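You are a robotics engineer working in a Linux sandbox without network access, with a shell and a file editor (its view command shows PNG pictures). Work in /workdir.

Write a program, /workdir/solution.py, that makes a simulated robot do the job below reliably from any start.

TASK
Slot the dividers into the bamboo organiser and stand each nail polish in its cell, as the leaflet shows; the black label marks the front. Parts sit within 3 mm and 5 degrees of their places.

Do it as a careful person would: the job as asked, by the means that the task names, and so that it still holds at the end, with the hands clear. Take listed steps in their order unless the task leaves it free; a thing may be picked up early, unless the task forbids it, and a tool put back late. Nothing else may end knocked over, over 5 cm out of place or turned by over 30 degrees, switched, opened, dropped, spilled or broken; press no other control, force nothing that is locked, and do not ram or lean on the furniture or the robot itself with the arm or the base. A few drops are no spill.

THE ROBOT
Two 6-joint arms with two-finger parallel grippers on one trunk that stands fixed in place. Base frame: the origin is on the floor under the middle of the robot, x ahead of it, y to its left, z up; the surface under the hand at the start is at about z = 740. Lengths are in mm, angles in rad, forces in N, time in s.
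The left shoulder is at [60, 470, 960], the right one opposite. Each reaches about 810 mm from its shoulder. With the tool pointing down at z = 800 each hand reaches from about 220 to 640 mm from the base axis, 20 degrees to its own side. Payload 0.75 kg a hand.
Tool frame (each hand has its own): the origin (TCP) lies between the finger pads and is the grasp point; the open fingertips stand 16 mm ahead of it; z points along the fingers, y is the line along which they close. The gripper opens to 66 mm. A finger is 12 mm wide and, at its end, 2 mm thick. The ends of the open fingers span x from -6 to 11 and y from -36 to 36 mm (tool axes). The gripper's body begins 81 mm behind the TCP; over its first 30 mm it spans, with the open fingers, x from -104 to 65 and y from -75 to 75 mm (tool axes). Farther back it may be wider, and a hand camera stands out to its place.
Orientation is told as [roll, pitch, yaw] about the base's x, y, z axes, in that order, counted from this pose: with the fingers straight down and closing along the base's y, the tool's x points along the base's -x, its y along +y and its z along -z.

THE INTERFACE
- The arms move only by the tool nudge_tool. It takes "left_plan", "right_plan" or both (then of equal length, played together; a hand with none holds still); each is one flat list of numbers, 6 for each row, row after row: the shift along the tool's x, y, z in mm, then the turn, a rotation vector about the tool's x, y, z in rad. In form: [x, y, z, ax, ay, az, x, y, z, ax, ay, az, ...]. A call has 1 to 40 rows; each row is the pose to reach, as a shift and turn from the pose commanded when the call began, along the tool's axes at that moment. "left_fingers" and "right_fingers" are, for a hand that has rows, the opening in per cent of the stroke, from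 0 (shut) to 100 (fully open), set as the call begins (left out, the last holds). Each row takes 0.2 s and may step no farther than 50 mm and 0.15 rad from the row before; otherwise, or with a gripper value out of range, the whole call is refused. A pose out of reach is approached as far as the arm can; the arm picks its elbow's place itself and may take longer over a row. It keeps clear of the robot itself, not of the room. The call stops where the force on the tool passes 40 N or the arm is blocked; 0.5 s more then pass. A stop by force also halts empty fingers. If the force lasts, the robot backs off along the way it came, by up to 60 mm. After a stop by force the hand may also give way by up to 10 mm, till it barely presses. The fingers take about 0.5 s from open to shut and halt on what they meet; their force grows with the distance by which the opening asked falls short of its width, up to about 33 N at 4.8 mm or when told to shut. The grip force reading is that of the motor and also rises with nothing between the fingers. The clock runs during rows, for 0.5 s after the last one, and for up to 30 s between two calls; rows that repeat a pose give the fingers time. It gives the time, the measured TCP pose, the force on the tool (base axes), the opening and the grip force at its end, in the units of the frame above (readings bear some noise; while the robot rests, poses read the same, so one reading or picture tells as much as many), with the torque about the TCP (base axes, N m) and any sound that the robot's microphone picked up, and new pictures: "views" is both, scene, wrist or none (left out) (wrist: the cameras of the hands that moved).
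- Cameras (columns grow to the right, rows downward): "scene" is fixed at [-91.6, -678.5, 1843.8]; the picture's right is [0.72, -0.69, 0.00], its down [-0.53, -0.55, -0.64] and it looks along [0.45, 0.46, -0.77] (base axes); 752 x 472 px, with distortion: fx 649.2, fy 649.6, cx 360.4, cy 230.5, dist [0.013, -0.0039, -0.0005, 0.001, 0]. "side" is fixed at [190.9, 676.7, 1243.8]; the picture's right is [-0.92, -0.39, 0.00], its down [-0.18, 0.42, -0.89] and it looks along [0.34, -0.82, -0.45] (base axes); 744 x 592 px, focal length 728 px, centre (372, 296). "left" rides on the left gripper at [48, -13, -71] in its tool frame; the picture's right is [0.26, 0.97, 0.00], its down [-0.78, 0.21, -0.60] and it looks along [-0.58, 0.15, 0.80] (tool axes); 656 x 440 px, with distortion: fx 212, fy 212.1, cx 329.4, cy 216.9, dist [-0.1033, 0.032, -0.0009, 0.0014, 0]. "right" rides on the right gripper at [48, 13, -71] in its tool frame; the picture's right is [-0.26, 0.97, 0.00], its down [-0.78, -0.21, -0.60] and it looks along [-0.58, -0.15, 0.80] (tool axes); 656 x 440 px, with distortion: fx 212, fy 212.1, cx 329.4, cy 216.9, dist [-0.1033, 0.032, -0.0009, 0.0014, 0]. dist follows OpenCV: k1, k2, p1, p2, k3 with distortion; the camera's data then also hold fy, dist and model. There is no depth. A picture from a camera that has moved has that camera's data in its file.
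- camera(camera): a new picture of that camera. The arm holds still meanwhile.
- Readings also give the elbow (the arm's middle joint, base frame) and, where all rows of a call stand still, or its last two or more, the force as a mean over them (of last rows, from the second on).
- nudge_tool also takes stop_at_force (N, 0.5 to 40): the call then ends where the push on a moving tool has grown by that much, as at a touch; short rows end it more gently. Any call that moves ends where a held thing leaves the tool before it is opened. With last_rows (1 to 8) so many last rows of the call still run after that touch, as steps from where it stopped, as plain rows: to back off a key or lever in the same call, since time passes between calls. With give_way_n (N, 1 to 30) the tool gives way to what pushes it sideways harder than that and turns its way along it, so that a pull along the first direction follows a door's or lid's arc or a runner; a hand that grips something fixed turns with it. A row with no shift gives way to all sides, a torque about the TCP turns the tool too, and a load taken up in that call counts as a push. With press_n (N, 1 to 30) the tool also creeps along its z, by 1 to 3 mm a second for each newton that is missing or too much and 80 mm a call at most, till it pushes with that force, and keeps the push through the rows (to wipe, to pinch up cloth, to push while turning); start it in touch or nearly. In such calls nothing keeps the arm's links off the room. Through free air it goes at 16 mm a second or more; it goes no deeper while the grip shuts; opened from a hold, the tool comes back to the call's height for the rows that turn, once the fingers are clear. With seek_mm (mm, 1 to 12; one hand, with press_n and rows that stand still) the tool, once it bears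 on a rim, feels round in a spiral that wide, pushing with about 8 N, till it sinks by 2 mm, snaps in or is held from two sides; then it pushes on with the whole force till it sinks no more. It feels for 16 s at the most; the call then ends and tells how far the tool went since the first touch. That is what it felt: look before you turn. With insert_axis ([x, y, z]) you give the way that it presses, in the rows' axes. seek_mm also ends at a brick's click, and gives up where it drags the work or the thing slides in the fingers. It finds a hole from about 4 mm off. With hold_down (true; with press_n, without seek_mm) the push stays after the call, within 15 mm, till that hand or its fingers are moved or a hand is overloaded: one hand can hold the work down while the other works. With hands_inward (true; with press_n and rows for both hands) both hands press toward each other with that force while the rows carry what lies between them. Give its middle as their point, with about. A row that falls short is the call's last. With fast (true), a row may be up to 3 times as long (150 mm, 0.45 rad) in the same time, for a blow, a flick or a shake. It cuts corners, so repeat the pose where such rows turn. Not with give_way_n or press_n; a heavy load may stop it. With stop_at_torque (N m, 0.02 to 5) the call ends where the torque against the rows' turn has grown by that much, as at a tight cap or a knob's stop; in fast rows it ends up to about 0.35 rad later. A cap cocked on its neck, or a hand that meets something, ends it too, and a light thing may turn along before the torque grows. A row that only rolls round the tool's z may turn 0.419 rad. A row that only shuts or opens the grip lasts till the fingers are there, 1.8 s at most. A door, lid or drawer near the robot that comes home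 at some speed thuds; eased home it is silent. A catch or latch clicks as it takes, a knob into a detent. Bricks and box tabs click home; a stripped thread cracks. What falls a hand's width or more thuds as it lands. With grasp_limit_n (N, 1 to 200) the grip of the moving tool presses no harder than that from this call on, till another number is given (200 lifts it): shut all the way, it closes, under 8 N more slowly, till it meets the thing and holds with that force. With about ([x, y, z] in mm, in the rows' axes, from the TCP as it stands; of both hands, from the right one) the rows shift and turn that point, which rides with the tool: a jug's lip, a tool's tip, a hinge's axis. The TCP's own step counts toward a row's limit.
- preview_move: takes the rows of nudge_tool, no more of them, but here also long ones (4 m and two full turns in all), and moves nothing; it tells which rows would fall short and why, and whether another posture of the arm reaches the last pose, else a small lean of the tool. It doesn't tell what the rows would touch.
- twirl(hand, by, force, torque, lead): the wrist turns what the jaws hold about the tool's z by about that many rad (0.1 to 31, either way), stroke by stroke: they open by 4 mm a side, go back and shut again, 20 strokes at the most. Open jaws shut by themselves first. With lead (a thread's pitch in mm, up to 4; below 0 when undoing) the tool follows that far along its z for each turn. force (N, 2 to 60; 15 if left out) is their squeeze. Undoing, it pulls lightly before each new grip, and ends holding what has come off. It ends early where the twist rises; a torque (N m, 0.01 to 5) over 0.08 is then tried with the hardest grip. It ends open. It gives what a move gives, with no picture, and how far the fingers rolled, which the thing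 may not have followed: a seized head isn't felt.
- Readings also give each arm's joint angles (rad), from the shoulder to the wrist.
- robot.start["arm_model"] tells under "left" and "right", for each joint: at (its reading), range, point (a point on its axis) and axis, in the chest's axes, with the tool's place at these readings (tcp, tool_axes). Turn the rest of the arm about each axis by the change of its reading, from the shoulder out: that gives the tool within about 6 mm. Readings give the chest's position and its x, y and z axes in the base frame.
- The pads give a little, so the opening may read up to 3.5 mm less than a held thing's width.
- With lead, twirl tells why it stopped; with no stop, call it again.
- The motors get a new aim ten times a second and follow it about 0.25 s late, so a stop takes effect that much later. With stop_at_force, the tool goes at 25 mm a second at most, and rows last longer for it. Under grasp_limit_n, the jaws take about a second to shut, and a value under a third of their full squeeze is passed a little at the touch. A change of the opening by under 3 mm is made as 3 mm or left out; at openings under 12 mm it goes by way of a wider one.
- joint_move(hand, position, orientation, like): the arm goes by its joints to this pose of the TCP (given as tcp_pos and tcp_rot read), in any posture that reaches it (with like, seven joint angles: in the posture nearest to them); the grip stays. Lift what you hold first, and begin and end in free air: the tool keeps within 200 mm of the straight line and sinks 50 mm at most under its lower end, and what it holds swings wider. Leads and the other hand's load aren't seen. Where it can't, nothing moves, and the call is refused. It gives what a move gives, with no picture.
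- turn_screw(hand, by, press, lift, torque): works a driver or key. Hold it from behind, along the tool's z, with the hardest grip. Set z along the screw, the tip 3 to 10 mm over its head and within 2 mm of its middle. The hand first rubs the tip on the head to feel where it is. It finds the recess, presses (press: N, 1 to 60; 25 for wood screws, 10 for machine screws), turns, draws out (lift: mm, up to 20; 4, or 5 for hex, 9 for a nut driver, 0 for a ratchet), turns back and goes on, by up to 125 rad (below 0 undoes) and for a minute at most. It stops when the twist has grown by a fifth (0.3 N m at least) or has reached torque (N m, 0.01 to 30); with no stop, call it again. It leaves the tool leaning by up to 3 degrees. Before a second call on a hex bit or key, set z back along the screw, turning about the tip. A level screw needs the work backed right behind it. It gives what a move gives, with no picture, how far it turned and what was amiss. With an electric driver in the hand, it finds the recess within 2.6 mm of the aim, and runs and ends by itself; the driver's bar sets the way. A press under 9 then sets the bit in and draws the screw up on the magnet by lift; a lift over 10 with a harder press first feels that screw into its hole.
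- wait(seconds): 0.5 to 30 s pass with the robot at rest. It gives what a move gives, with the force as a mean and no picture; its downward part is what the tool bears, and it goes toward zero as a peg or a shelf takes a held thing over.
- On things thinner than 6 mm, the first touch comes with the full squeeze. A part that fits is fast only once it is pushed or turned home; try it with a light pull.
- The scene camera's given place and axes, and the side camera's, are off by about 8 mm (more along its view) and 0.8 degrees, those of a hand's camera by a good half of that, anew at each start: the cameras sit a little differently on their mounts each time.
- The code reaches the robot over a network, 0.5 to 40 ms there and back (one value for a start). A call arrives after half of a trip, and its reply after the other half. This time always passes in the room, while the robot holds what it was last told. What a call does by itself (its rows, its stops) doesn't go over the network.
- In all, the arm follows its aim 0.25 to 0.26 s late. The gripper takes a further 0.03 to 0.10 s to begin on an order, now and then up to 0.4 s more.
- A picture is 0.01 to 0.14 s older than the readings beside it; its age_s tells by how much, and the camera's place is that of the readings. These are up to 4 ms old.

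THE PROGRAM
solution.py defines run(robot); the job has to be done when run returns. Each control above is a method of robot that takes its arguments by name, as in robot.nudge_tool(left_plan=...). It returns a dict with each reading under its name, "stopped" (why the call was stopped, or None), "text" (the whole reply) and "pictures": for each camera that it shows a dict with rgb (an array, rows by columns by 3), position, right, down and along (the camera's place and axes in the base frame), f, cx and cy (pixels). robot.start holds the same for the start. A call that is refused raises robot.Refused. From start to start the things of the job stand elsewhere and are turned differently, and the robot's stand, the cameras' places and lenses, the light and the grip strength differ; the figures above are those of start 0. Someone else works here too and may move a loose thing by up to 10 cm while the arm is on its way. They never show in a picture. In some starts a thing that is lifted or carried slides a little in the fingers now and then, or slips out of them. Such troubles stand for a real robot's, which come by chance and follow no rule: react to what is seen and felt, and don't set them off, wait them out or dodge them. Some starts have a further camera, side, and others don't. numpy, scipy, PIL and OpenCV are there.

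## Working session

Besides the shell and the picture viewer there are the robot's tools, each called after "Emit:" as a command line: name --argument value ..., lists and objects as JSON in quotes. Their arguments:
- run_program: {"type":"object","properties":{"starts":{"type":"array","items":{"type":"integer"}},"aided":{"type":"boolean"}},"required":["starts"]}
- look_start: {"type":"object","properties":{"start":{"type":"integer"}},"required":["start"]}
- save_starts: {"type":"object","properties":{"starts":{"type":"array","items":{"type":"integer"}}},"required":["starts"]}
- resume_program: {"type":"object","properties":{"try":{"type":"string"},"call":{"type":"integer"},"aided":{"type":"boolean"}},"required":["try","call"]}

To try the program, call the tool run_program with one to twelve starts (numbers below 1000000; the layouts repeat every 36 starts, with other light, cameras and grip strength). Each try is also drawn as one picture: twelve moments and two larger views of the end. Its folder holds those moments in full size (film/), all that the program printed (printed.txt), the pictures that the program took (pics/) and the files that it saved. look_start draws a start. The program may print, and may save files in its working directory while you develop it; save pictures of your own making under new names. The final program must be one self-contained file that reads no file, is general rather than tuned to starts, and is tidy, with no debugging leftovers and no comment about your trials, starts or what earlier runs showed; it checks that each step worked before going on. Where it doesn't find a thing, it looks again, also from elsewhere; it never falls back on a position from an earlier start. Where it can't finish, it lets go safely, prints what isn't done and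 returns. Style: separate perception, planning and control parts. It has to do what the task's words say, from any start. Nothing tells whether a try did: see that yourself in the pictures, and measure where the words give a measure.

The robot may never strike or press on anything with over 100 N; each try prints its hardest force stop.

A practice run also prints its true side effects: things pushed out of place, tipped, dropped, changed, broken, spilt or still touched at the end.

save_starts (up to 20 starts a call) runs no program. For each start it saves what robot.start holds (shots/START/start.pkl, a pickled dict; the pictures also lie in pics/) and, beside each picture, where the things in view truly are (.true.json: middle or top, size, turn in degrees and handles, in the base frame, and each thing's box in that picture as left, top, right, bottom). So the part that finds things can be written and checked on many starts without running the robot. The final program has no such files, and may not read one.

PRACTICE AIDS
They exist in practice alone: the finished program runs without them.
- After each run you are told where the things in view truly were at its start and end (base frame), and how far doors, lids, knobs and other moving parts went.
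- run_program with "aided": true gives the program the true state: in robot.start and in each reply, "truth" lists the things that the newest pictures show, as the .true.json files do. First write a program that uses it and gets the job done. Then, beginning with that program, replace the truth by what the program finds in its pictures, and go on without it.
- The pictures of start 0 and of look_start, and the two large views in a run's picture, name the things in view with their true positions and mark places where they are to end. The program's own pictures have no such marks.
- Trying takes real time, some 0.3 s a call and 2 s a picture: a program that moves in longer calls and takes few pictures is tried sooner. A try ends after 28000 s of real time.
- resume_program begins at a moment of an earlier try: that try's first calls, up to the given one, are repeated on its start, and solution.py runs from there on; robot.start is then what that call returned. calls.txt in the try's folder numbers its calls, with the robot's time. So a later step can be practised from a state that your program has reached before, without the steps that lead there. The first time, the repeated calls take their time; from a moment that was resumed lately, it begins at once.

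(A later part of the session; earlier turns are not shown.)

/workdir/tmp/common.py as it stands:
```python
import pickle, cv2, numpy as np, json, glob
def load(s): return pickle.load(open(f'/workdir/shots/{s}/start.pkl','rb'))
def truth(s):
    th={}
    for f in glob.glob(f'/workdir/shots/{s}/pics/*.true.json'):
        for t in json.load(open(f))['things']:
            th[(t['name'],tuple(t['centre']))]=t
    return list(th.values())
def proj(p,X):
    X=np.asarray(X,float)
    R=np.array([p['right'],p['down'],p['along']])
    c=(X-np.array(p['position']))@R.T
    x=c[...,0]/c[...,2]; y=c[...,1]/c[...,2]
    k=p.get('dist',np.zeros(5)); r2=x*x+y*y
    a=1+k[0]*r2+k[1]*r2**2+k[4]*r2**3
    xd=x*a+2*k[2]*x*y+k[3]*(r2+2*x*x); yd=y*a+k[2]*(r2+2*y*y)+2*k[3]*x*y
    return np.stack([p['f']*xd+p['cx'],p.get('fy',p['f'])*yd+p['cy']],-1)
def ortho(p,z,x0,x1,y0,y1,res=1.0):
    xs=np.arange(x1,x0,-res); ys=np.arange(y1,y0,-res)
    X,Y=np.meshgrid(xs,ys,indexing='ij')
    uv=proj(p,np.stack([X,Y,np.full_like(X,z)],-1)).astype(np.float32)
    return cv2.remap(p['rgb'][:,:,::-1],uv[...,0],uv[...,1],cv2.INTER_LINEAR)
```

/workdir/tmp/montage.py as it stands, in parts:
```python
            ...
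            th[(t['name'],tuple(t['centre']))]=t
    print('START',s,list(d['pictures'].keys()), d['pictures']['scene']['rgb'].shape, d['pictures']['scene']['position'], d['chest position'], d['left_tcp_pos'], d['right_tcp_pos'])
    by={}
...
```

View /workdir/runs/003_start3/film.png

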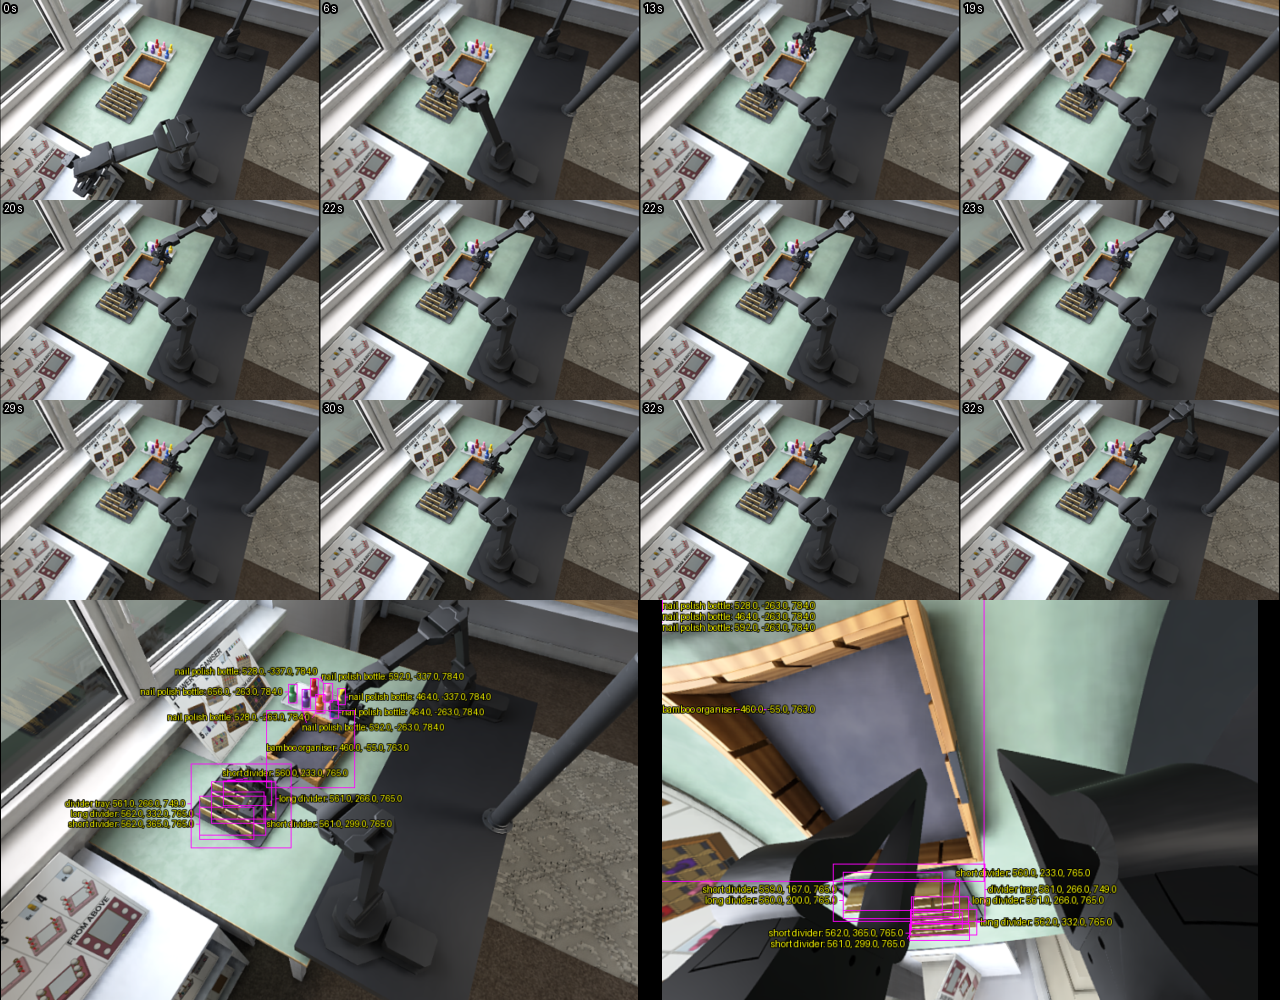

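```bash
cd /workdir; cat > tmp/mont.py <<'EOF'
import sys, cv2, numpy as np, os
# usage: mont.py cols scale files...
cols=int(sys.argv[1]); sc=float(sys.argv[2]); fs=sys.argv[3:]
ims=[]
for f in fs:
    im=cv2.imread(f); im=cv2.resize(im,None,fx=sc,fy=sc,interpolation=cv2.INTER_CUBIC if sc>1 else cv2.INTER_AREA)
    cv2.putText(im,os.path.basename(f)[:-4],(5,18),0,0.6,(0,0,255),2); ims.append(im)
h=max(i.shape[0] for i in ims); w=max(i.shape[1] for i in ims)
ims=[cv2.copyMakeBorder(i,0,h-i.shape[0],0,w-i.shape[1],0) for i in ims]
while len(ims)%cols: ims.append(np.zeros_like(ims[0]))
cv2.imwrite('/workdir/tmp/a.png',np.vstack([np.hstack(ims[i:i+cols]) for i in range(0,len(ims),cols)]))
EOF
cd runs/003_start3/pics; python3 /workdir/tmp/mont.py 3 1 001_left.png 002_left.png 004_left.png 006_right.png 008_right.png 009_right.png 010_right.png 012_right.png 014_right.png
```

```text
(no output)
```

View /workdir/tmp/a.png

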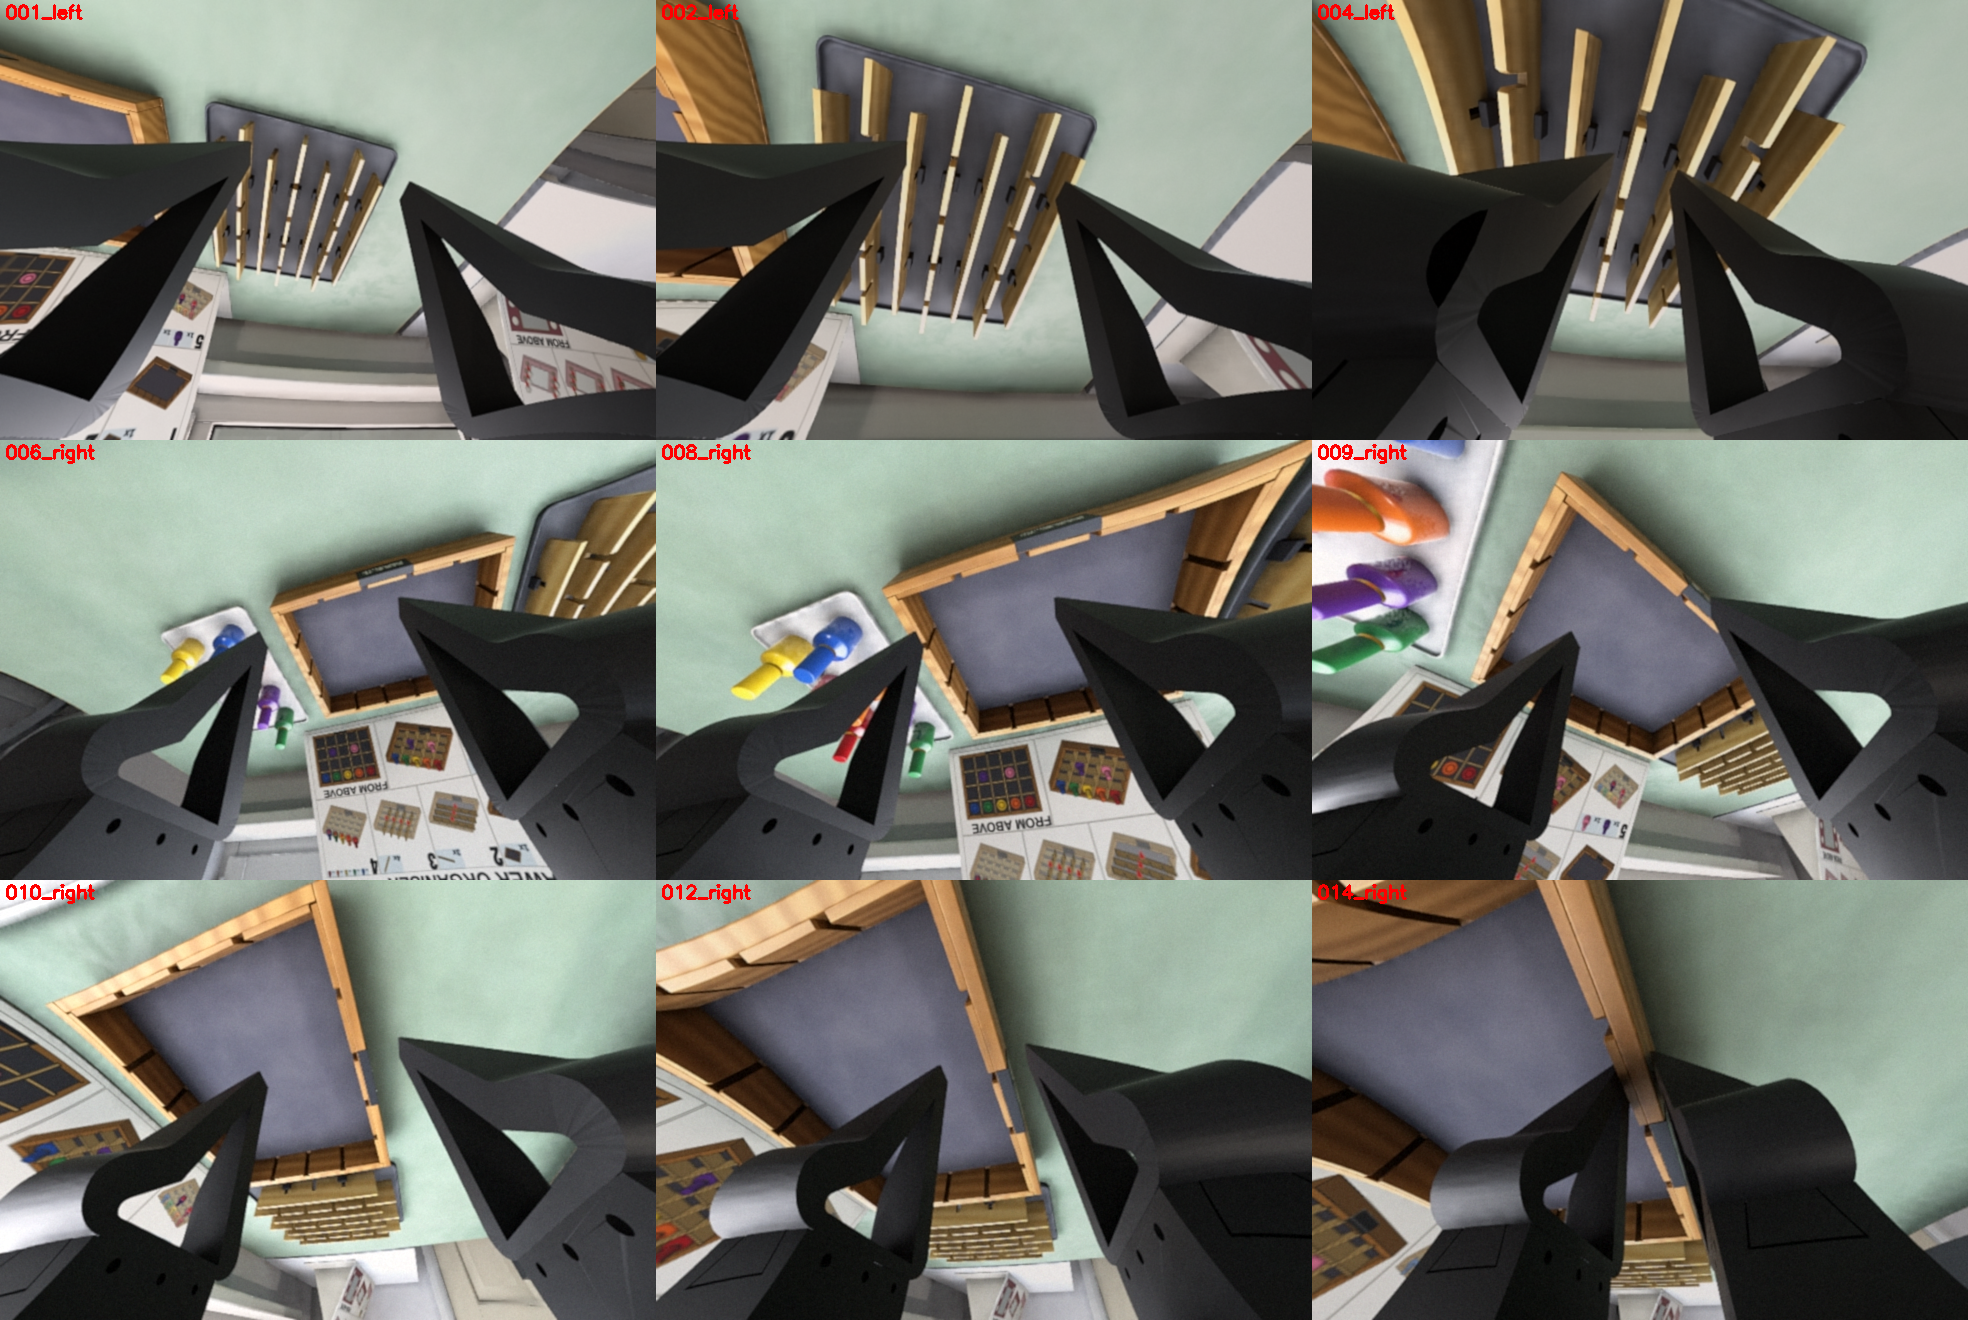

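```bash
cd /workdir; python3 -c "
import cv2, numpy as np
a=cv2.imread('runs/003_start3/pics/012_right.png')[0:230,0:400]
b=cv2.imread('runs/003_start3/pics/014_right.png')[0:230,0:400]
c=cv2.imread('runs/003_start3/pics/004_left.png')[0:230,100:500]
d=cv2.imread('runs/003_start3/pics/004_left.png')[0:230,256:656]
f=lambda x:cv2.resize(x,None,fx=2.4,fy=2.4,interpolation=cv2.INTER_CUBIC)
cv2.imwrite('tmp/a.png',np.vstack([np.hstack([f(a),f(b)]),np.hstack([f(c),f(d)])]))
"
```

```text
(no output)
```

View /workdir/tmp/a.png

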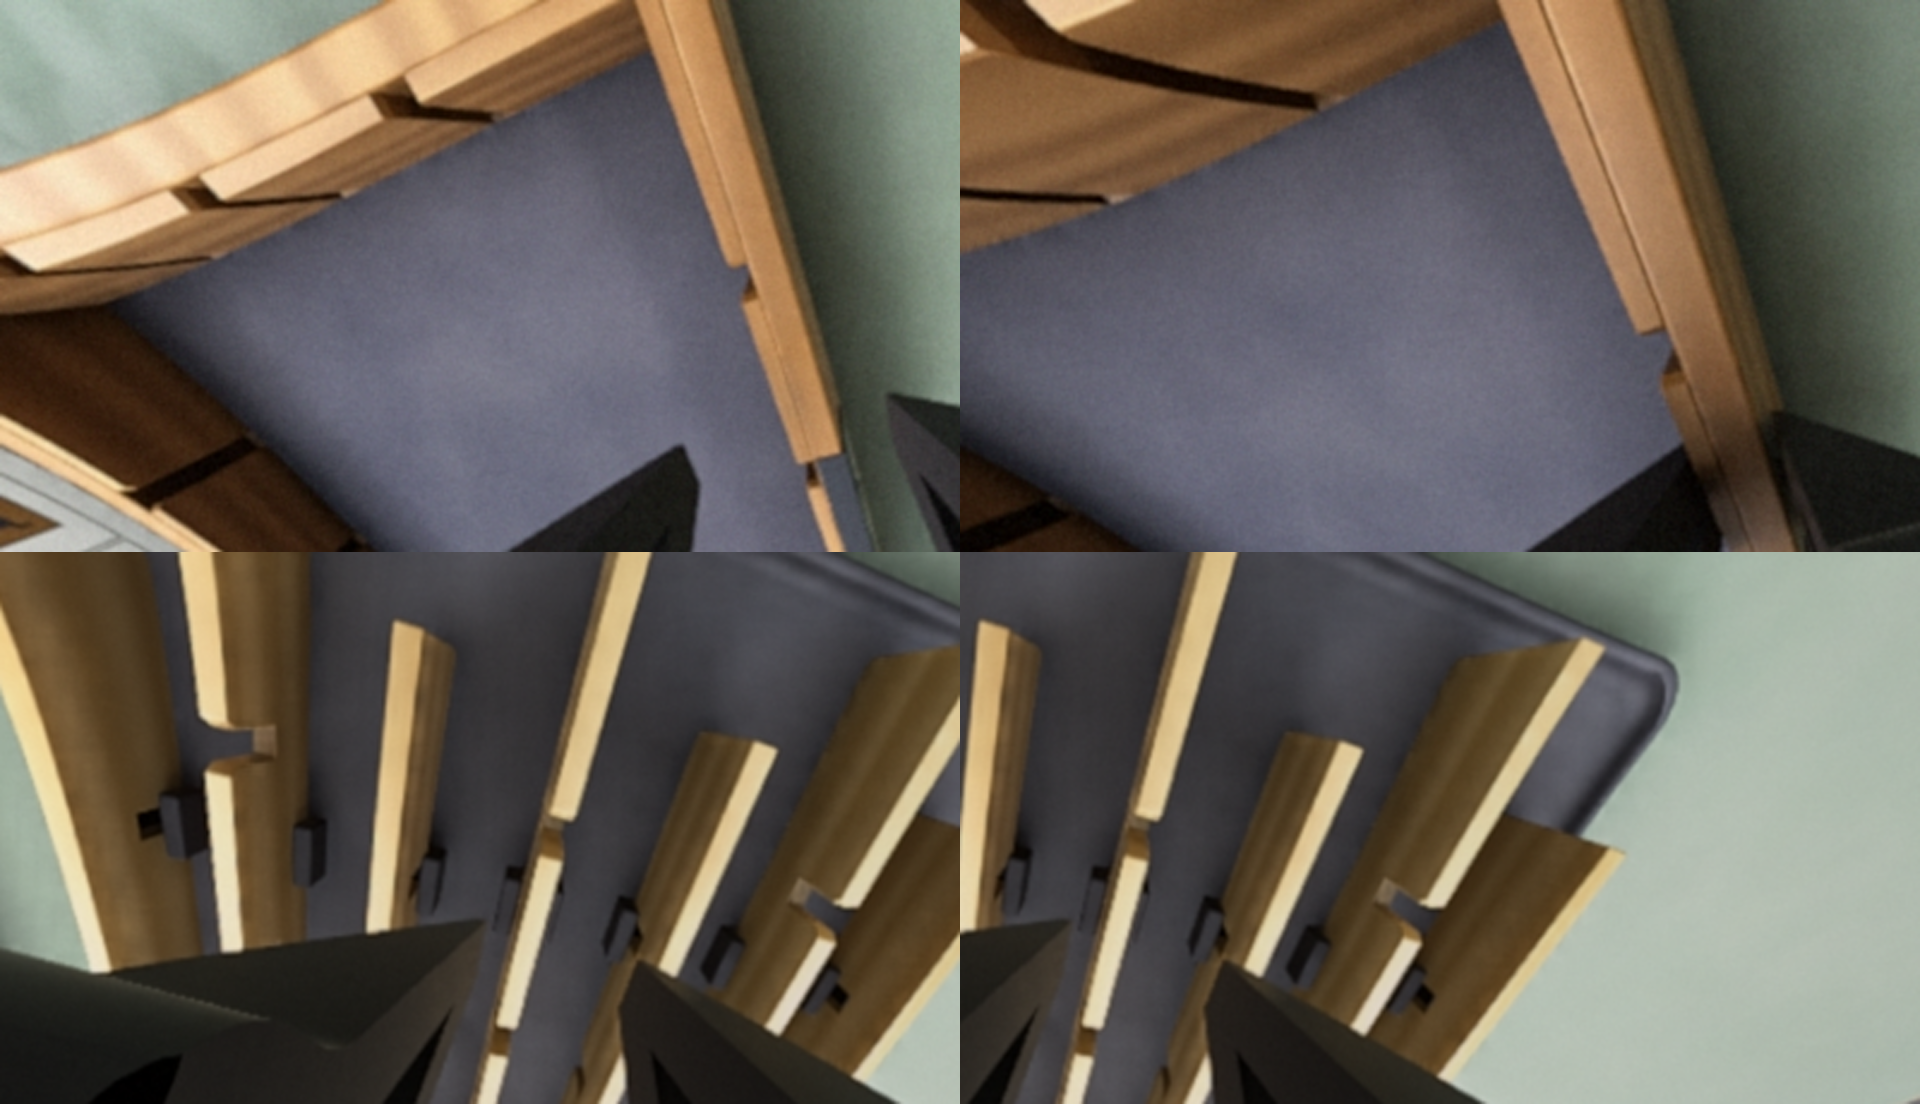

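```bash
cd /workdir; mkdir -p dev; cat > dev/kin0.py <<'EOF'
import numpy as np, pickle
from scipy.spatial.transform import Rotation as Rot
R0=np.diag([-1.,1,-1])
def rmat(rpy): return Rot.from_euler('xyz',rpy).as_matrix()@R0
def rv(w): return Rot.from_rotvec(w).as_matrix()
J6=[0,1,3,4,5,6]
class Kin:
    def __init__(s,start,side):
        m=start['arm_model'][side]
        s.at=np.array(m['at'])[J6]; s.pt=np.array(m['point'])[J6]+np.array([0,0,960.]); s.ax=np.array(m['axis'])[J6]
        s.ax/=np.linalg.norm(s.ax,axis=1)[:,None]
        s.tcp=np.array(m['tcp'])+np.array([0,0,960.]); u,_,v=np.linalg.svd(np.array(m['tool_axes']).T); s.R=u@v
    def fk(s,q,jac=False):
        R=np.eye(3); t=np.zeros(3); A=[];P=[]
        for a,p,d in zip(s.ax,s.pt,q-s.at):
            A.append(R@a); P.append(R@p+t)
            r=rv(a*d); t=R@(p-r@p)+t; R=R@r
        p=R@s.tcp+t; Rt=R@s.R
        if jac:
            A=np.array(A);P=np.array(P)
            return p,Rt,np.vstack([np.cross(A,p-P).T,A.T]),A,P
        return p,Rt
    def ik(s,p,R,q):
        q=np.array(q,float)
        for i in range(50):
            p1,R1,J,_,_=s.fk(q,True)
            e=np.r_[p-p1,Rot.from_matrix(R@R1.T).as_rotvec()*200]; J=J*np.r_[1,1,1,200,200,200][:,None]
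            d=np.linalg.solve(J.T@J+1e-1*np.eye(6),J.T@e); q+=d*min(1,0.3/max(1e-9,abs(d).max()))
            if abs(e).max()<1e-3: break
        return q,abs(e).max()
LOG=[]
class Arm:
    def __init__(s,robot,side):
        s.r=robot; s.side=side; s.last=robot.start; s.k=Kin(robot.start,side)
        s.p=np.array(robot.start[side+'_tcp_pos'],float); s.R=rmat(robot.start[side+'_tcp_rot'])
    def go(s,p,R,step=30,hold=1,fingers=None,quiet=False,**kw):
        p=np.array(p,float)
        d=s.R.T@(p-s.p); w=Rot.from_matrix(s.R.T@R).as_rotvec()
        n=int(max(1,np.ceil(np.linalg.norm(d)/step),np.ceil(np.linalg.norm(w)/0.12)))
        rows=[np.r_[d,w]*min(1,(i+1)/n) for i in range(n+hold)]
        a={s.side+'_plan':[float(v) for r in rows for v in r]}
        if fingers is not None: a[s.side+'_fingers']=fingers
        o=s.r.nudge_tool(**a,**kw)
        s.p=p; s.R=R; s.last=o
        pm=np.array(o[s.side+'_tcp_pos']); Rm=rmat(o[s.side+'_tcp_rot'])
        if not quiet or o['stopped']: print(s.side,'t',o['time'],'cmd',p.round(1),'err',(pm-p).round(1),'rot',np.degrees(Rot.from_matrix(Rm@R.T).as_rotvec()).round(2),'F',o[s.side+'_ft_force'],'w',o[s.side+'_gripper_width'],o['stopped'])
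        LOG.append((s.side,p,R,dict(o)))
        return o
EOF
cat dev/kin0.py > solution.py; cat >> solution.py <<'EOF'
def run(robot):
    T=robot.start['truth']
    org=[t for t in T if 'organiser' in t['name']][0]['centre']
    rng=np.random.default_rng(int(org[1])+500)
    L=Arm(robot,'left'); R=Arm(robot,'right')
    L.go([330,400,980],rmat([0,0,0]),quiet=True); R.go([330,-400,980],rmat([0,0,0]),quiet=True)
    for A,sg in ((R,-1),(L,1)):
        n=0
        for it in range(3000):
            if n>=22: break
            p=np.array([rng.uniform(330,560),org[1]+rng.uniform(-150,150)+sg*60,rng.uniform(812,960)])
            if A is R and p[1]<org[1]-90 and p[2]<870: continue
            yaw=-sg*rng.uniform(-0.4,1.7); tilt=rng.uniform(-0.15,0.45)
            Rt=rmat([0,0,yaw])@rv([0,-tilt,0])@rv([rng.uniform(-.15,.15),0,0])
            q,e=A.k.ik(p,Rt,np.array(A.last[A.side+'_joint angles'])[J6])
            if e>0.1 or q[2]<0.35 or q[2]>2.8: continue
            c=p+Rt@np.array([48,0,-71.]); al=Rt@np.array([-.3,0,.95]); hit=c+al*(770-c[2])/al[2]
            if abs(hit[0]-org[0])>130 or abs(hit[1]-org[1])>170: continue
            if A.p[2]<880: A.go(np.r_[A.p[:2],880],A.R,quiet=True,hold=0)
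            if p[2]<880: A.go(np.r_[p[:2],880],Rt,quiet=True,hold=0)
            A.go(p,Rt,views='wrist',fingers=int(rng.choice([0,10,40,100])),hold=3,quiet=True); n+=1
        A.go(np.r_[A.p[:2],930],A.R,quiet=True)
        A.go([400,sg*100,880],rmat([0,0,0]),quiet=True,hold=3)
        q=A.k.ik(A.p,A.R,np.array(A.last[A.side+'_joint angles'])[J6])[0]
        for k in list(range(1,9))+list(range(7,-9,-1))+list(range(-7,1)):
            A.go(*A.k.fk(q+k*0.005*np.array([1,1,1,1,1,1])),quiet=True,hold=2)
        A.go([330,sg*400,980],rmat([0,0,0]),quiet=True)
    pickle.dump((dict(robot.start),LOG),open('log.pkl','wb'))
EOF
python3 -c "
import sys; sys.path.insert(0,'dev'); sys.path.insert(0,'tmp')
from kin0 import *; from common import *
d=load(3); L=pickle.load(open('runs/003_start3/log.pkl','rb'))
np.set_printoptions(precision=3,suppress=True,linewidth=200)
for side,p,R,o in L:
    k=Kin(d,side); q=np.array(o[side+'_joint angles'])[J6]; p1,R1=k.fk(q)
    qc,e=k.ik(p,R,q)
    print(side,p1-o[side+'_tcp_pos'],Rot.from_matrix(R1@rmat(o[side+'_tcp_rot']).T).as_rotvec(),q,(q-qc)*1000)
print(rmat([0,0,0])@rv([0,-.5,0]))
"
```

```text
left [-0.149  0.148 -0.288] [-0.001  0.001 -0.001] [ 0.517  0.159  1.758 -0.016  1.239  0.524] [  7.381   1.953  14.034 -16.404  -2.28   15.262]
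left [ 0.074  0.116 -0.387] [-0.002  0.     0.002] [0.396 0.581 1.354 0.058 1.4   0.379] [  4.045  -3.43   22.074 -19.245 -11.641   7.16 ]
left [-0.034 -0.264 -0.395] [-0.001  0.001  0.001] [ 0.433  0.618  1.447 -0.019  1.079  0.44 ] [ -1.142   7.613  -6.335 -19.38    0.399   6.8  ]
left [ 0.073 -0.321  0.131] [ 0.    -0.    -0.002] [ 0.351  0.094  1.862 -0.021  1.208  0.351] [ 11.663  26.085  -0.41  -21.276  -4.03   12.513]
right [-0.31   0.404  0.007] [ 0.  0. -0.] [ 0.829  0.548  1.164 -0.014  1.449  0.826] [  1.321  10.012   6.427 -14.606   2.416  -0.742]
right [ 0.375 -0.138  0.345] [-0.001 -0.    -0.002] [ 0.759  0.747  1.045 -0.016  1.375  0.761] [ -0.144  16.537 -10.137 -16.584  18.416   2.834]
right [0.274 0.012 0.314] [ 0.001 -0.001 -0.001] [ 0.759  0.747  1.058 -0.017  1.354 -0.234] [ -0.222  16.461   3.003 -16.873  -2.869   7.604]
right [-0.002 -0.071 -0.55 ] [ 0.    -0.    -0.001] [ 0.759  0.749  1.058 -0.017  1.356 -0.806] [ -0.268  18.502   2.927 -16.485  -0.639   5.475]
right [-0.4    0.046  0.052] [-0.     0.001  0.001] [ 0.791  0.78   1.147 -0.021  1.223 -0.773] [ -2.534   8.893  -6.237 -20.487   5.117   4.129]
right [0.045 0.106 0.49 ] [ 0.001 -0.001  0.001] [ 0.791  0.85   1.171 -0.023  1.127 -0.77 ] [ -2.534   9.056 -10.299 -22.467   7.016   7.065]
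right [-0.497 -0.281 -1.253] [-0.002  0.001  0.   ] [ 0.792  0.852  1.175 -0.023  1.124 -0.782] [ -1.534  11.056  -6.299 -22.467   4.016  -4.935]
right [ 0.45   0.011 -0.068] [ 0.    -0.     0.001] [ 0.799  0.822  1.232 -0.03   1.082 -0.763] [-13.598  14.388 -15.095 -29.471  -5.53   -5.016]
right [ 0.064 -0.196 -0.01 ] [0.    0.001 0.   ] [ 0.817  0.78   1.316 -0.03   1.042 -0.719] [-24.078  16.004 -16.983 -29.477  -3.271  10.484]
right [-0.552  0.512  0.33 ] [-0.001  0.001 -0.   ] [ 0.859  0.726  1.424 -0.031  0.995 -0.668] [-27.684  20.267 -23.313 -30.492   5.774  15.855]
right [ 0.222 -0.532 -0.303] [-0.002  0.    -0.001] [ 0.904  0.675  1.527 -0.033  0.944 -0.625] [-31.953  20.498 -20.417 -32.512   3.626   9.573]
right [-0.178 -0.185 -0.178] [-0.     0.    -0.001] [ 0.929  0.675  1.541 -0.024  0.944 -0.625] [ -6.953  20.498  -6.417 -23.512   3.626   9.573]
right [-0.026  0.269 -0.065] [0.    0.001 0.   ] [ 0.937  0.517  1.457 -0.021  1.223 -0.625] [  1.047  45.235  16.672 -20.58   -7.2     9.748]
[[-0.878  0.     0.479]
 [ 0.     1.     0.   ]
 [-0.479  0.    -0.878]]
```

Emit:
run_program --starts '[0,30,4,11]' --aided true

```text
start 0: the program ran to its end; ended at 243 s after 138 calls; force stops 0; side effects: none; picture: runs/004_start0/film.png
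truly, at the start (base frame, mm): long divider middle [565.0, 236.0, 765.0], turned 0.0 degrees; long divider middle [565.0, 170.0, 765.0], turned 0.0 degrees; long divider middle [565.0, 104.0, 765.0], turned 0.0 degrees; short divider middle [565.0, 269.0, 765.0], turned 0.0 degrees; short divider middle [565.0, 203.0, 765.0], turned 0.0 degrees; short divider middle [565.0, 137.0, 765.0], turned 0.0 degrees; short divider middle [565.0, 71.0, 765.0], turned 0.0 degrees; nail polish bottle middle [592.0, -437.0, 784.0], turned -90.0 degrees; nail polish bottle middle [528.0, -363.0, 784.0], turned -90.0 degrees; nail polish bottle middle [464.0, -437.0, 784.0], turned -90.0 degrees; nail polish bottle middle [656.0, -363.0, 784.0], turned -90.0 degrees; nail polish bottle middle [464.0, -363.0, 784.0], turned -90.0 degrees; nail polish bottle middle [528.0, -437.0, 784.0], turned -90.0 degrees; nail polish bottle middle [592.0, -363.0, 784.0], turned -90.0 degrees; bamboo organiser middle [540.0, -140.0, 763.0], turned -90.0 degrees; white tray middle [560.0, -400.0, 745.0], turned -90.0 degrees
truly, at the end (base frame, mm): long divider middle [565.0, 236.0, 765.0], turned 0.0 degrees; long divider middle [565.0, 170.0, 765.0], turned 0.0 degrees; long divider middle [565.0, 104.0, 765.0], turned 0.0 degrees; short divider middle [565.0, 269.0, 765.0], turned 0.0 degrees; short divider middle [565.0, 203.0, 765.0], turned 0.0 degrees; short divider middle [565.0, 137.0, 765.0], turned 0.0 degrees; short divider middle [565.0, 71.0, 765.0], turned 0.0 degrees; nail polish bottle middle [592.0, -437.0, 784.0], turned -90.0 degrees; nail polish bottle middle [528.0, -363.0, 784.0], turned -90.0 degrees; nail polish bottle middle [464.0, -437.0, 784.0], turned -90.0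 degrees; nail polish bottle middle [656.0, -363.0, 784.0], turned -90.0 degrees; nail polish bottle middle [464.0, -363.0, 784.0], turned -90.0 degrees; nail polish bottle middle [528.0, -437.0, 784.0], turned -90.0 degrees; nail polish bottle middle [592.0, -363.0, 784.0], turned -90.0 degrees; white tray middle [560.0, -400.0, 745.0], turned -90.0 degrees; bamboo organiser middle [540.0, -140.0, 763.0], turned -90.0 degrees

start 30: the program ran to its end; ended at 231 s after 148 calls; force stops 0; side effects: none; picture: runs/004_start30/film.png
truly, at the start (base frame, mm): long divider middle [567.0, 423.0, 765.0], turned -5.0 degrees; long divider middle [561.0, 358.0, 765.0], turned -5.0 degrees; long divider middle [556.0, 292.0, 765.0], turned -5.0 degrees; short divider middle [570.0, 456.0, 765.0], turned -5.0 degrees; short divider middle [564.0, 390.0, 765.0], turned -5.0 degrees; short divider middle [559.0, 325.0, 765.0], turned -5.0 degrees; short divider middle [553.0, 259.0, 765.0], turned -5.0 degrees; nail polish bottle middle [592.0, -237.0, 784.0], turned -90.0 degrees; nail polish bottle middle [528.0, -163.0, 784.0], turned -90.0 degrees; nail polish bottle middle [464.0, -237.0, 784.0], turned -90.0 degrees; nail polish bottle middle [656.0, -163.0, 784.0], turned -90.0 degrees; nail polish bottle middle [464.0, -163.0, 784.0], turned -90.0 degrees; nail polish bottle middle [528.0, -237.0, 784.0], turned -90.0 degrees; nail polish bottle middle [592.0, -163.0, 784.0], turned -90.0 degrees; bamboo organiser middle [540.0, 60.0, 763.0], turned -90.0 degrees; divider tray middle [561.0, 358.0, 749.0], turned -95.0 degrees
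truly, at the end (base frame, mm): long divider middle [567.0, 423.0, 765.0], turned -5.0 degrees; long divider middle [561.0, 358.0, 765.0], turned -5.0 degrees; long divider middle [556.0, 292.0, 765.0], turned -5.0 degrees; short divider middle [570.0, 456.0, 765.0], turned -5.0 degrees; short divider middle [564.0, 390.0, 765.0], turned -5.0 degrees; short divider middle [559.0, 325.0, 765.0], turned -5.0 degrees; short divider middle [553.0, 259.0, 765.0], turned -5.0 degrees; nail polish bottle middle [592.0, -237.0, 784.0], turned -90.0 degrees; nail polish bottle middle [528.0, -163.0, 784.0], turned -90.0 degrees; nail polish bottle middle [464.0, -237.0, 784.0], turned -90.0 degrees; nail polish bottle middle [656.0, -163.0, 784.0], turned -90.0 degrees; nail polish bottle middle [464.0, -163.0, 784.0], turned -90.0 degrees; nail polish bottle middle [528.0, -237.0, 784.0], turned -90.0 degrees; nail polish bottle middle [592.0, -163.0, 784.0], turned -90.0 degrees; divider tray middle [561.0, 358.0, 749.0], turned -95.0 degrees; white tray middle [560.0, -200.0, 745.0], turned -90.0 degrees

start 4: the program ran to its end; ended at 245 s after 157 calls; force stops 0; side effects: none; picture: runs/004_start4/film.png
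truly, at the start (base frame, mm): long divider middle [568.0, 340.0, 765.0], turned -5.0 degrees; long divider middle [562.0, 274.0, 765.0], turned -5.0 degrees; long divider middle [557.0, 209.0, 765.0], turned -5.0 degrees; short divider middle [571.0, 373.0, 765.0], turned -5.0 degrees; short divider middle [565.0, 307.0, 765.0], turned -5.0 degrees; short divider middle [560.0, 242.0, 765.0], turned -5.0 degrees; short divider middle [554.0, 176.0, 765.0], turned -5.0 degrees; nail polish bottle middle [592.0, -337.0, 784.0], turned -90.0 degrees; nail polish bottle middle [528.0, -263.0, 784.0], turned -90.0 degrees; nail polish bottle middle [464.0, -337.0, 784.0], turned -90.0 degrees; nail polish bottle middle [656.0, -263.0, 784.0], turned -90.0 degrees; nail polish bottle middle [464.0, -263.0, 784.0], turned -90.0 degrees; nail polish bottle middle [528.0, -337.0, 784.0], turned -90.0 degrees; nail polish bottle middle [592.0, -263.0, 784.0], turned -90.0 degrees; bamboo organiser middle [540.0, -40.0, 763.0], turned -90.0 degrees; white tray middle [560.0, -300.0, 745.0], turned -90.0 degrees
truly, at the end (base frame, mm): long divider middle [568.0, 340.0, 765.0], turned -5.0 degrees; long divider middle [562.0, 274.0, 765.0], turned -5.0 degrees; long divider middle [557.0, 209.0, 765.0], turned -5.0 degrees; short divider middle [571.0, 373.0, 765.0], turned -5.0 degrees; short divider middle [565.0, 307.0, 765.0], turned -5.0 degrees; short divider middle [560.0, 242.0, 765.0], turned -5.0 degrees; short divider middle [554.0, 176.0, 765.0], turned -5.0 degrees; nail polish bottle middle [592.0, -337.0, 784.0], turned -90.0 degrees; nail polish bottle middle [528.0, -263.0, 784.0], turned -90.0 degrees; nail polish bottle middle [464.0, -337.0, 784.0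], turned -90.0 degrees; nail polish bottle middle [656.0, -263.0, 784.0], turned -90.0 degrees; nail polish bottle middle [464.0, -263.0, 784.0], turned -90.0 degrees; nail polish bottle middle [528.0, -337.0, 784.0], turned -90.0 degrees; nail polish bottle middle [592.0, -263.0, 784.0], turned -90.0 degrees; white tray middle [560.0, -300.0, 745.0], turned -90.0 degrees; divider tray middle [562.0, 274.0, 749.0], turned -95.0 degrees

start 11: the program ran to its end; ended at 245 s after 153 calls; force stops 0; side effects: none; picture: runs/004_start11/film.png
truly, at the start (base frame, mm): long divider middle [555.0, 390.0, 765.0], turned -2.0 degrees; long divider middle [553.0, 324.0, 765.0], turned -2.0 degrees; long divider middle [551.0, 258.0, 765.0], turned -2.0 degrees; short divider middle [557.0, 423.0, 765.0], turned -2.0 degrees; short divider middle [554.0, 357.0, 765.0], turned -2.0 degrees; short divider middle [552.0, 291.0, 765.0], turned -2.0 degrees; short divider middle [550.0, 225.0, 765.0], turned -2.0 degrees; nail polish bottle middle [592.0, -287.0, 784.0], turned -90.0 degrees; nail polish bottle middle [528.0, -213.0, 784.0], turned -90.0 degrees; nail polish bottle middle [464.0, -287.0, 784.0], turned -90.0 degrees; nail polish bottle middle [656.0, -213.0, 784.0], turned -90.0 degrees; nail polish bottle middle [464.0, -213.0, 784.0], turned -90.0 degrees; nail polish bottle middle [528.0, -287.0, 784.0], turned -90.0 degrees; nail polish bottle middle [592.0, -213.0, 784.0], turned -90.0 degrees; divider tray middle [553.0, 324.0, 749.0], turned -92.0 degrees; bamboo organiser middle [540.0, 10.0, 763.0], turned -90.0 degrees
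truly, at the end (base frame, mm): long divider middle [555.0, 390.0, 765.0], turned -2.0 degrees; long divider middle [553.0, 324.0, 765.0], turned -2.0 degrees; long divider middle [551.0, 258.0, 765.0], turned -2.0 degrees; short divider middle [557.0, 423.0, 765.0], turned -2.0 degrees; short divider middle [554.0, 357.0, 765.0], turned -2.0 degrees; short divider middle [552.0, 291.0, 765.0], turned -2.0 degrees; short divider middle [550.0, 225.0, 765.0], turned -2.0 degrees; nail polish bottle middle [592.0, -287.0, 784.0], turned -90.0 degrees; nail polish bottle middle [528.0, -213.0, 784.0], turned -90.0 degrees; nail polish bottle middle [464.0, -287.0, 784.0], turned -90.0 degrees; nail polish bottle middle [656.0, -213.0, 784.0], turned -90.0 degrees; nail polish bottle middle [464.0, -213.0, 784.0], turned -90.0 degrees; nail polish bottle middle [528.0, -287.0, 784.0], turned -90.0 degrees; nail polish bottle middle [592.0, -213.0, 784.0], turned -90.0 degrees; divider tray middle [553.0, 324.0, 749.0], turned -92.0 degrees; white tray middle [560.0, -250.0, 745.0], turned -90.0 degrees
```

```bash
ls /workdir/runs
```

```text
003_start3
004_start0
004_start11
004_start30
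004_start4
```

```bash
cd /workdir
cat > tmp/fr.py <<'EOF'
import sys; sys.path.insert(0,'dev')
from kin0 import *
np.set_printoptions(precision=1,suppress=True,linewidth=200)
import matplotlib; matplotlib.use('Agg'); import matplotlib.pyplot as plt
fig,ax=plt.subplots(4,6,figsize=(18,11))
for si,s in enumerate((0,30,4,11)):
    st,L=pickle.load(open(f'runs/004_start{s}/log.pkl','rb'))
    for side in('right','left'):
        k=Kin(st,side); rows=[]
        for sd,p,R,o in L:
            if sd!=side: continue
            q=np.array(o[side+'_joint angles'])[J6]; qc,e=k.ik(p,R,q)
            rows.append((qc,q))
        rows=np.array(rows); sw=rows[-34:-1]; 
        for j in range(6):
            ax[si,j].plot((sw[:,0,j]-sw[0,0,j])*1000,(sw[:,1,j]-sw[0,0,j])*1000,'.-'); ax[si,j].grid(True)
plt.tight_layout(); plt.savefig('tmp/a.png',dpi=80)
EOF
python3 tmp/fr.py
```

```text
Traceback (most recent call last):
  File "/workdir/tmp/fr.py", line 4, in <module>
    import matplotlib; matplotlib.use('Agg'); import matplotlib.pyplot as plt
    ^^^^^^^^^^^^^^^^^
ModuleNotFoundError: No module named 'matplotlib'
```

```bash
cd /workdir; cat > tmp/fr.py <<'EOF'
import sys; sys.path.insert(0,'dev')
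from kin0 import *
np.set_printoptions(precision=0,suppress=True,linewidth=250)
for si,s in enumerate((0,30)):
    st,L=pickle.load(open(f'runs/004_start{s}/log.pkl','rb'))
    for side in('right','left'):
        k=Kin(st,side); rows=[]
        for sd,p,R,o in L:
            if sd!=side: continue
            q=np.array(o[side+'_joint angles'])[J6]; qc,e=k.ik(p,R,q)
            rows.append((qc,q))
        rows=np.array(rows); sw=rows[-34:-1]; 
        print(s,side,(sw[0,0]*100).round())
        print(' c',' '.join('%3d'%round(v) for v in (sw[:,0,0]-sw[0,0,0])*1000))
        for j in range(6):
            print(' %d'%j,' '.join('%3d'%round(v) for v in (sw[:,1,j]-sw[0,0,j])*1000))
EOF
python3 tmp/fr.py
```

```text
0 right [ 83.  60. 130.   0. 125.  83.]
 c   0   5  10  15  20  25  30  35  40  35  30  25  20  15  10   5   0  -5 -10 -15 -20 -25 -30 -35 -40 -35 -30 -25 -20 -15 -10  -5   0
 0  -1   5   8  12  20  24  29  31  39  38  31  27  22  17  13   6   3  -4  -8 -13 -16 -20 -25 -32 -37 -36 -32 -30 -25 -20 -15  -8  -4
 1 -11  -2   3   9  14  17  24  30  33  33  33  33  33  33  33  31  31  28  17  14   9   3   2  -5  -9  -9 -11 -11 -11 -11 -11 -11  -9
 2   9   9   9  11  12  17  23  24  28  30  30  30  24  17  14  11   2  -3  -5  -9 -23 -23 -28 -33 -37 -38 -38 -33 -23 -21 -16 -10  -3
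 3  -3  -3   4  11  16  16  23  30  32  30  30  20  18  16   8   6  -3  -3 -11 -11 -20 -27 -32 -38 -43 -34 -34 -27 -22 -17 -11 -11  -4
 4  -4   3   5  12  15  19  29  36  38  38  33  26  21  21  15   8   5   1  -9 -11 -14 -21 -21 -32 -34 -30 -30 -27 -27 -18  -6  -7  -7
 5   0   6   6  14  19  25  28  30  37  35  30  28  26  11  11   6   4  -3  -8 -14 -14 -15 -28 -33 -35 -35 -29 -29 -26 -22 -15  -7  -3
0 left [ 83.  60. 130.   0. 125.  83.]
 c   0   5  10  15  20  25  30  35  40  35  30  25  20  15  10   5   0  -5 -10 -15 -20 -25 -30 -35 -40 -35 -30 -25 -20 -15 -10  -5   0
 0   2   2   7  14  18  21  28  32  40  39  33  28  21  16  13   7   2  -1  -7 -12 -17 -24 -28 -35 -42 -38 -31 -26 -19 -17 -14  -7  -3
 1  30  28  28  28  28  28  28  28  28  28  28  28  28  28  28  26  26  21  19  14   9   5   0  -5  -9 -11 -11 -12 -12 -12 -12 -12 -11
 2  -7   2   7   9  12  16  23  28  33  33  33  31  26  16  14  12   2   2  -9  -9 -12 -19 -24 -30 -37 -38 -31 -28 -24 -19  -9  -5  -2
 3   2   9  15  15  22  30  30  37  37  37  36  32  29  27  16  13   9  -1  -3  -4 -13 -15 -24 -24 -31 -31 -24 -18 -18 -10  -3  -3   4
 4   1   0   3  12  21  24  29  31  38  38  31  22  22  21  19   3   3   0  -6  -7 -13 -20 -23 -30 -30 -34 -32 -27 -21 -16 -14  -6  -2
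 5  -7   0   1  15  15  17  22  31  38  36  33  29  17  14  12   8  -4  -4  -7  -9 -20 -27 -27 -32 -42 -37 -35 -34 -18 -18 -16  -9  -7
30 right [ 83.  60. 130.   0. 125.  83.]
 c   0   5  10  15  20  25  30  35  40  35  30  25  20  15  10   5   0  -5 -10 -15 -20 -25 -30 -35 -40 -35 -30 -25 -20 -15 -10  -5   0
 0   3   3   6  13  18  25  34  38  41  39  34  31  22  17  12  10   5  -2  -6 -11 -16 -23 -27 -34 -37 -34 -30 -25 -22 -15 -11  -6   1
 1   5   5   5   5   5   5   5  12  16  17  19  19  17  17  17  17  12  10   5   0  -5  -9 -16 -19 -26 -28 -30 -30 -30 -30 -30 -28 -26
 2  40  40  40  40  40  40  47  47  52  52  52  51  47  45  42  40  35  28  19  17  14   7   4   0  -2  -2  -2  -2  -2   5   9  16  16
 3   2  11  15  20  23  30  30  36  39  39  37  32  25  23  18  13   6   4  -4  -4 -13 -17 -24 -25 -32 -32 -24 -24 -17 -17  -8  -1   2
 4 -47 -44 -27 -16 -16  -7  -7  -2   1   7  -2  -2 -13 -14 -25 -28 -30 -34 -40 -46 -51 -53 -60 -61 -68 -77 -65 -63 -54 -54 -47 -44 -34
 5   4   2   6   9  23  26  35  37  37  35  30  28  21  16  14  13   0  -5  -7 -10 -12 -26 -26 -33 -35 -33 -29 -24 -22  -7  -7  -3   0
30 left [ 83.  60. 130.   0. 125.  83.]
 c   0   5  10  15  20  25  30  35  40  35  30  25  20  15  10   5   0  -5 -10 -15 -20 -25 -30 -35 -40 -35 -30 -25 -20 -15 -10  -5   0
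 0  -1   3   8  13  18  25  29  34  39  39  36  27  20  18  15  10   5   1  -6  -9 -15 -23 -27 -32 -39 -37 -30 -27 -22 -16 -13  -6  -4
 1  35  33  33  33  33  33  33  33  37  37  37  37  37  37  37  35  35  30  26  19  16   3   2  -5  -5  -5  -7  -7  -7  -7  -7  -7  -5
 2 -19  -7   4   5  19  23  26  28  30  30  28  28  17  14   4   2  -5  -7 -16 -19 -30 -30 -30 -33 -47 -44 -42 -35 -31 -14 -12  -3  -2
 3  -8  -1   2  11  13  16  23  29  30  30  25  23  15  11   8  -1  -1 -10 -10 -18 -25 -25 -29 -36 -41 -41 -36 -29 -27 -17 -13 -11  -6
 4  16   9   9   9  15  22  34  34  41  41  36  27  27  22  22  13  11   6   2  -8  -6 -19 -22 -24 -24 -27 -26 -26 -19 -19 -17 -10  -6
 5   7   6   6  16  21  26  28  39  40  40  39  32  19  19  18  16   0   0  -5  -7 -17 -26 -28 -31 -35 -33 -29 -28 -24 -12 -10  -1  -1
```

```bash
cd /workdir; python3 - <<'EOF'
import sys; sys.path.insert(0,'tmp')
from common import *
ims=[]
for s in range(36):
    d=load(s)
    a=d['pictures']['left' if d['left_tcp_pos'][1]<400 else 'right']['rgb'][60:330,90:570,::-1].copy()
    a=cv2.resize(a,(300,169),interpolation=cv2.INTER_AREA); cv2.putText(a,str(s),(3,15),0,0.5,(0,0,255),1); ims.append(a)
cv2.imwrite('tmp/a.png',np.vstack([np.hstack(ims[i:i+6]) for i in range(0,36,6)]))
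EOF
```

```text
(no output)
```

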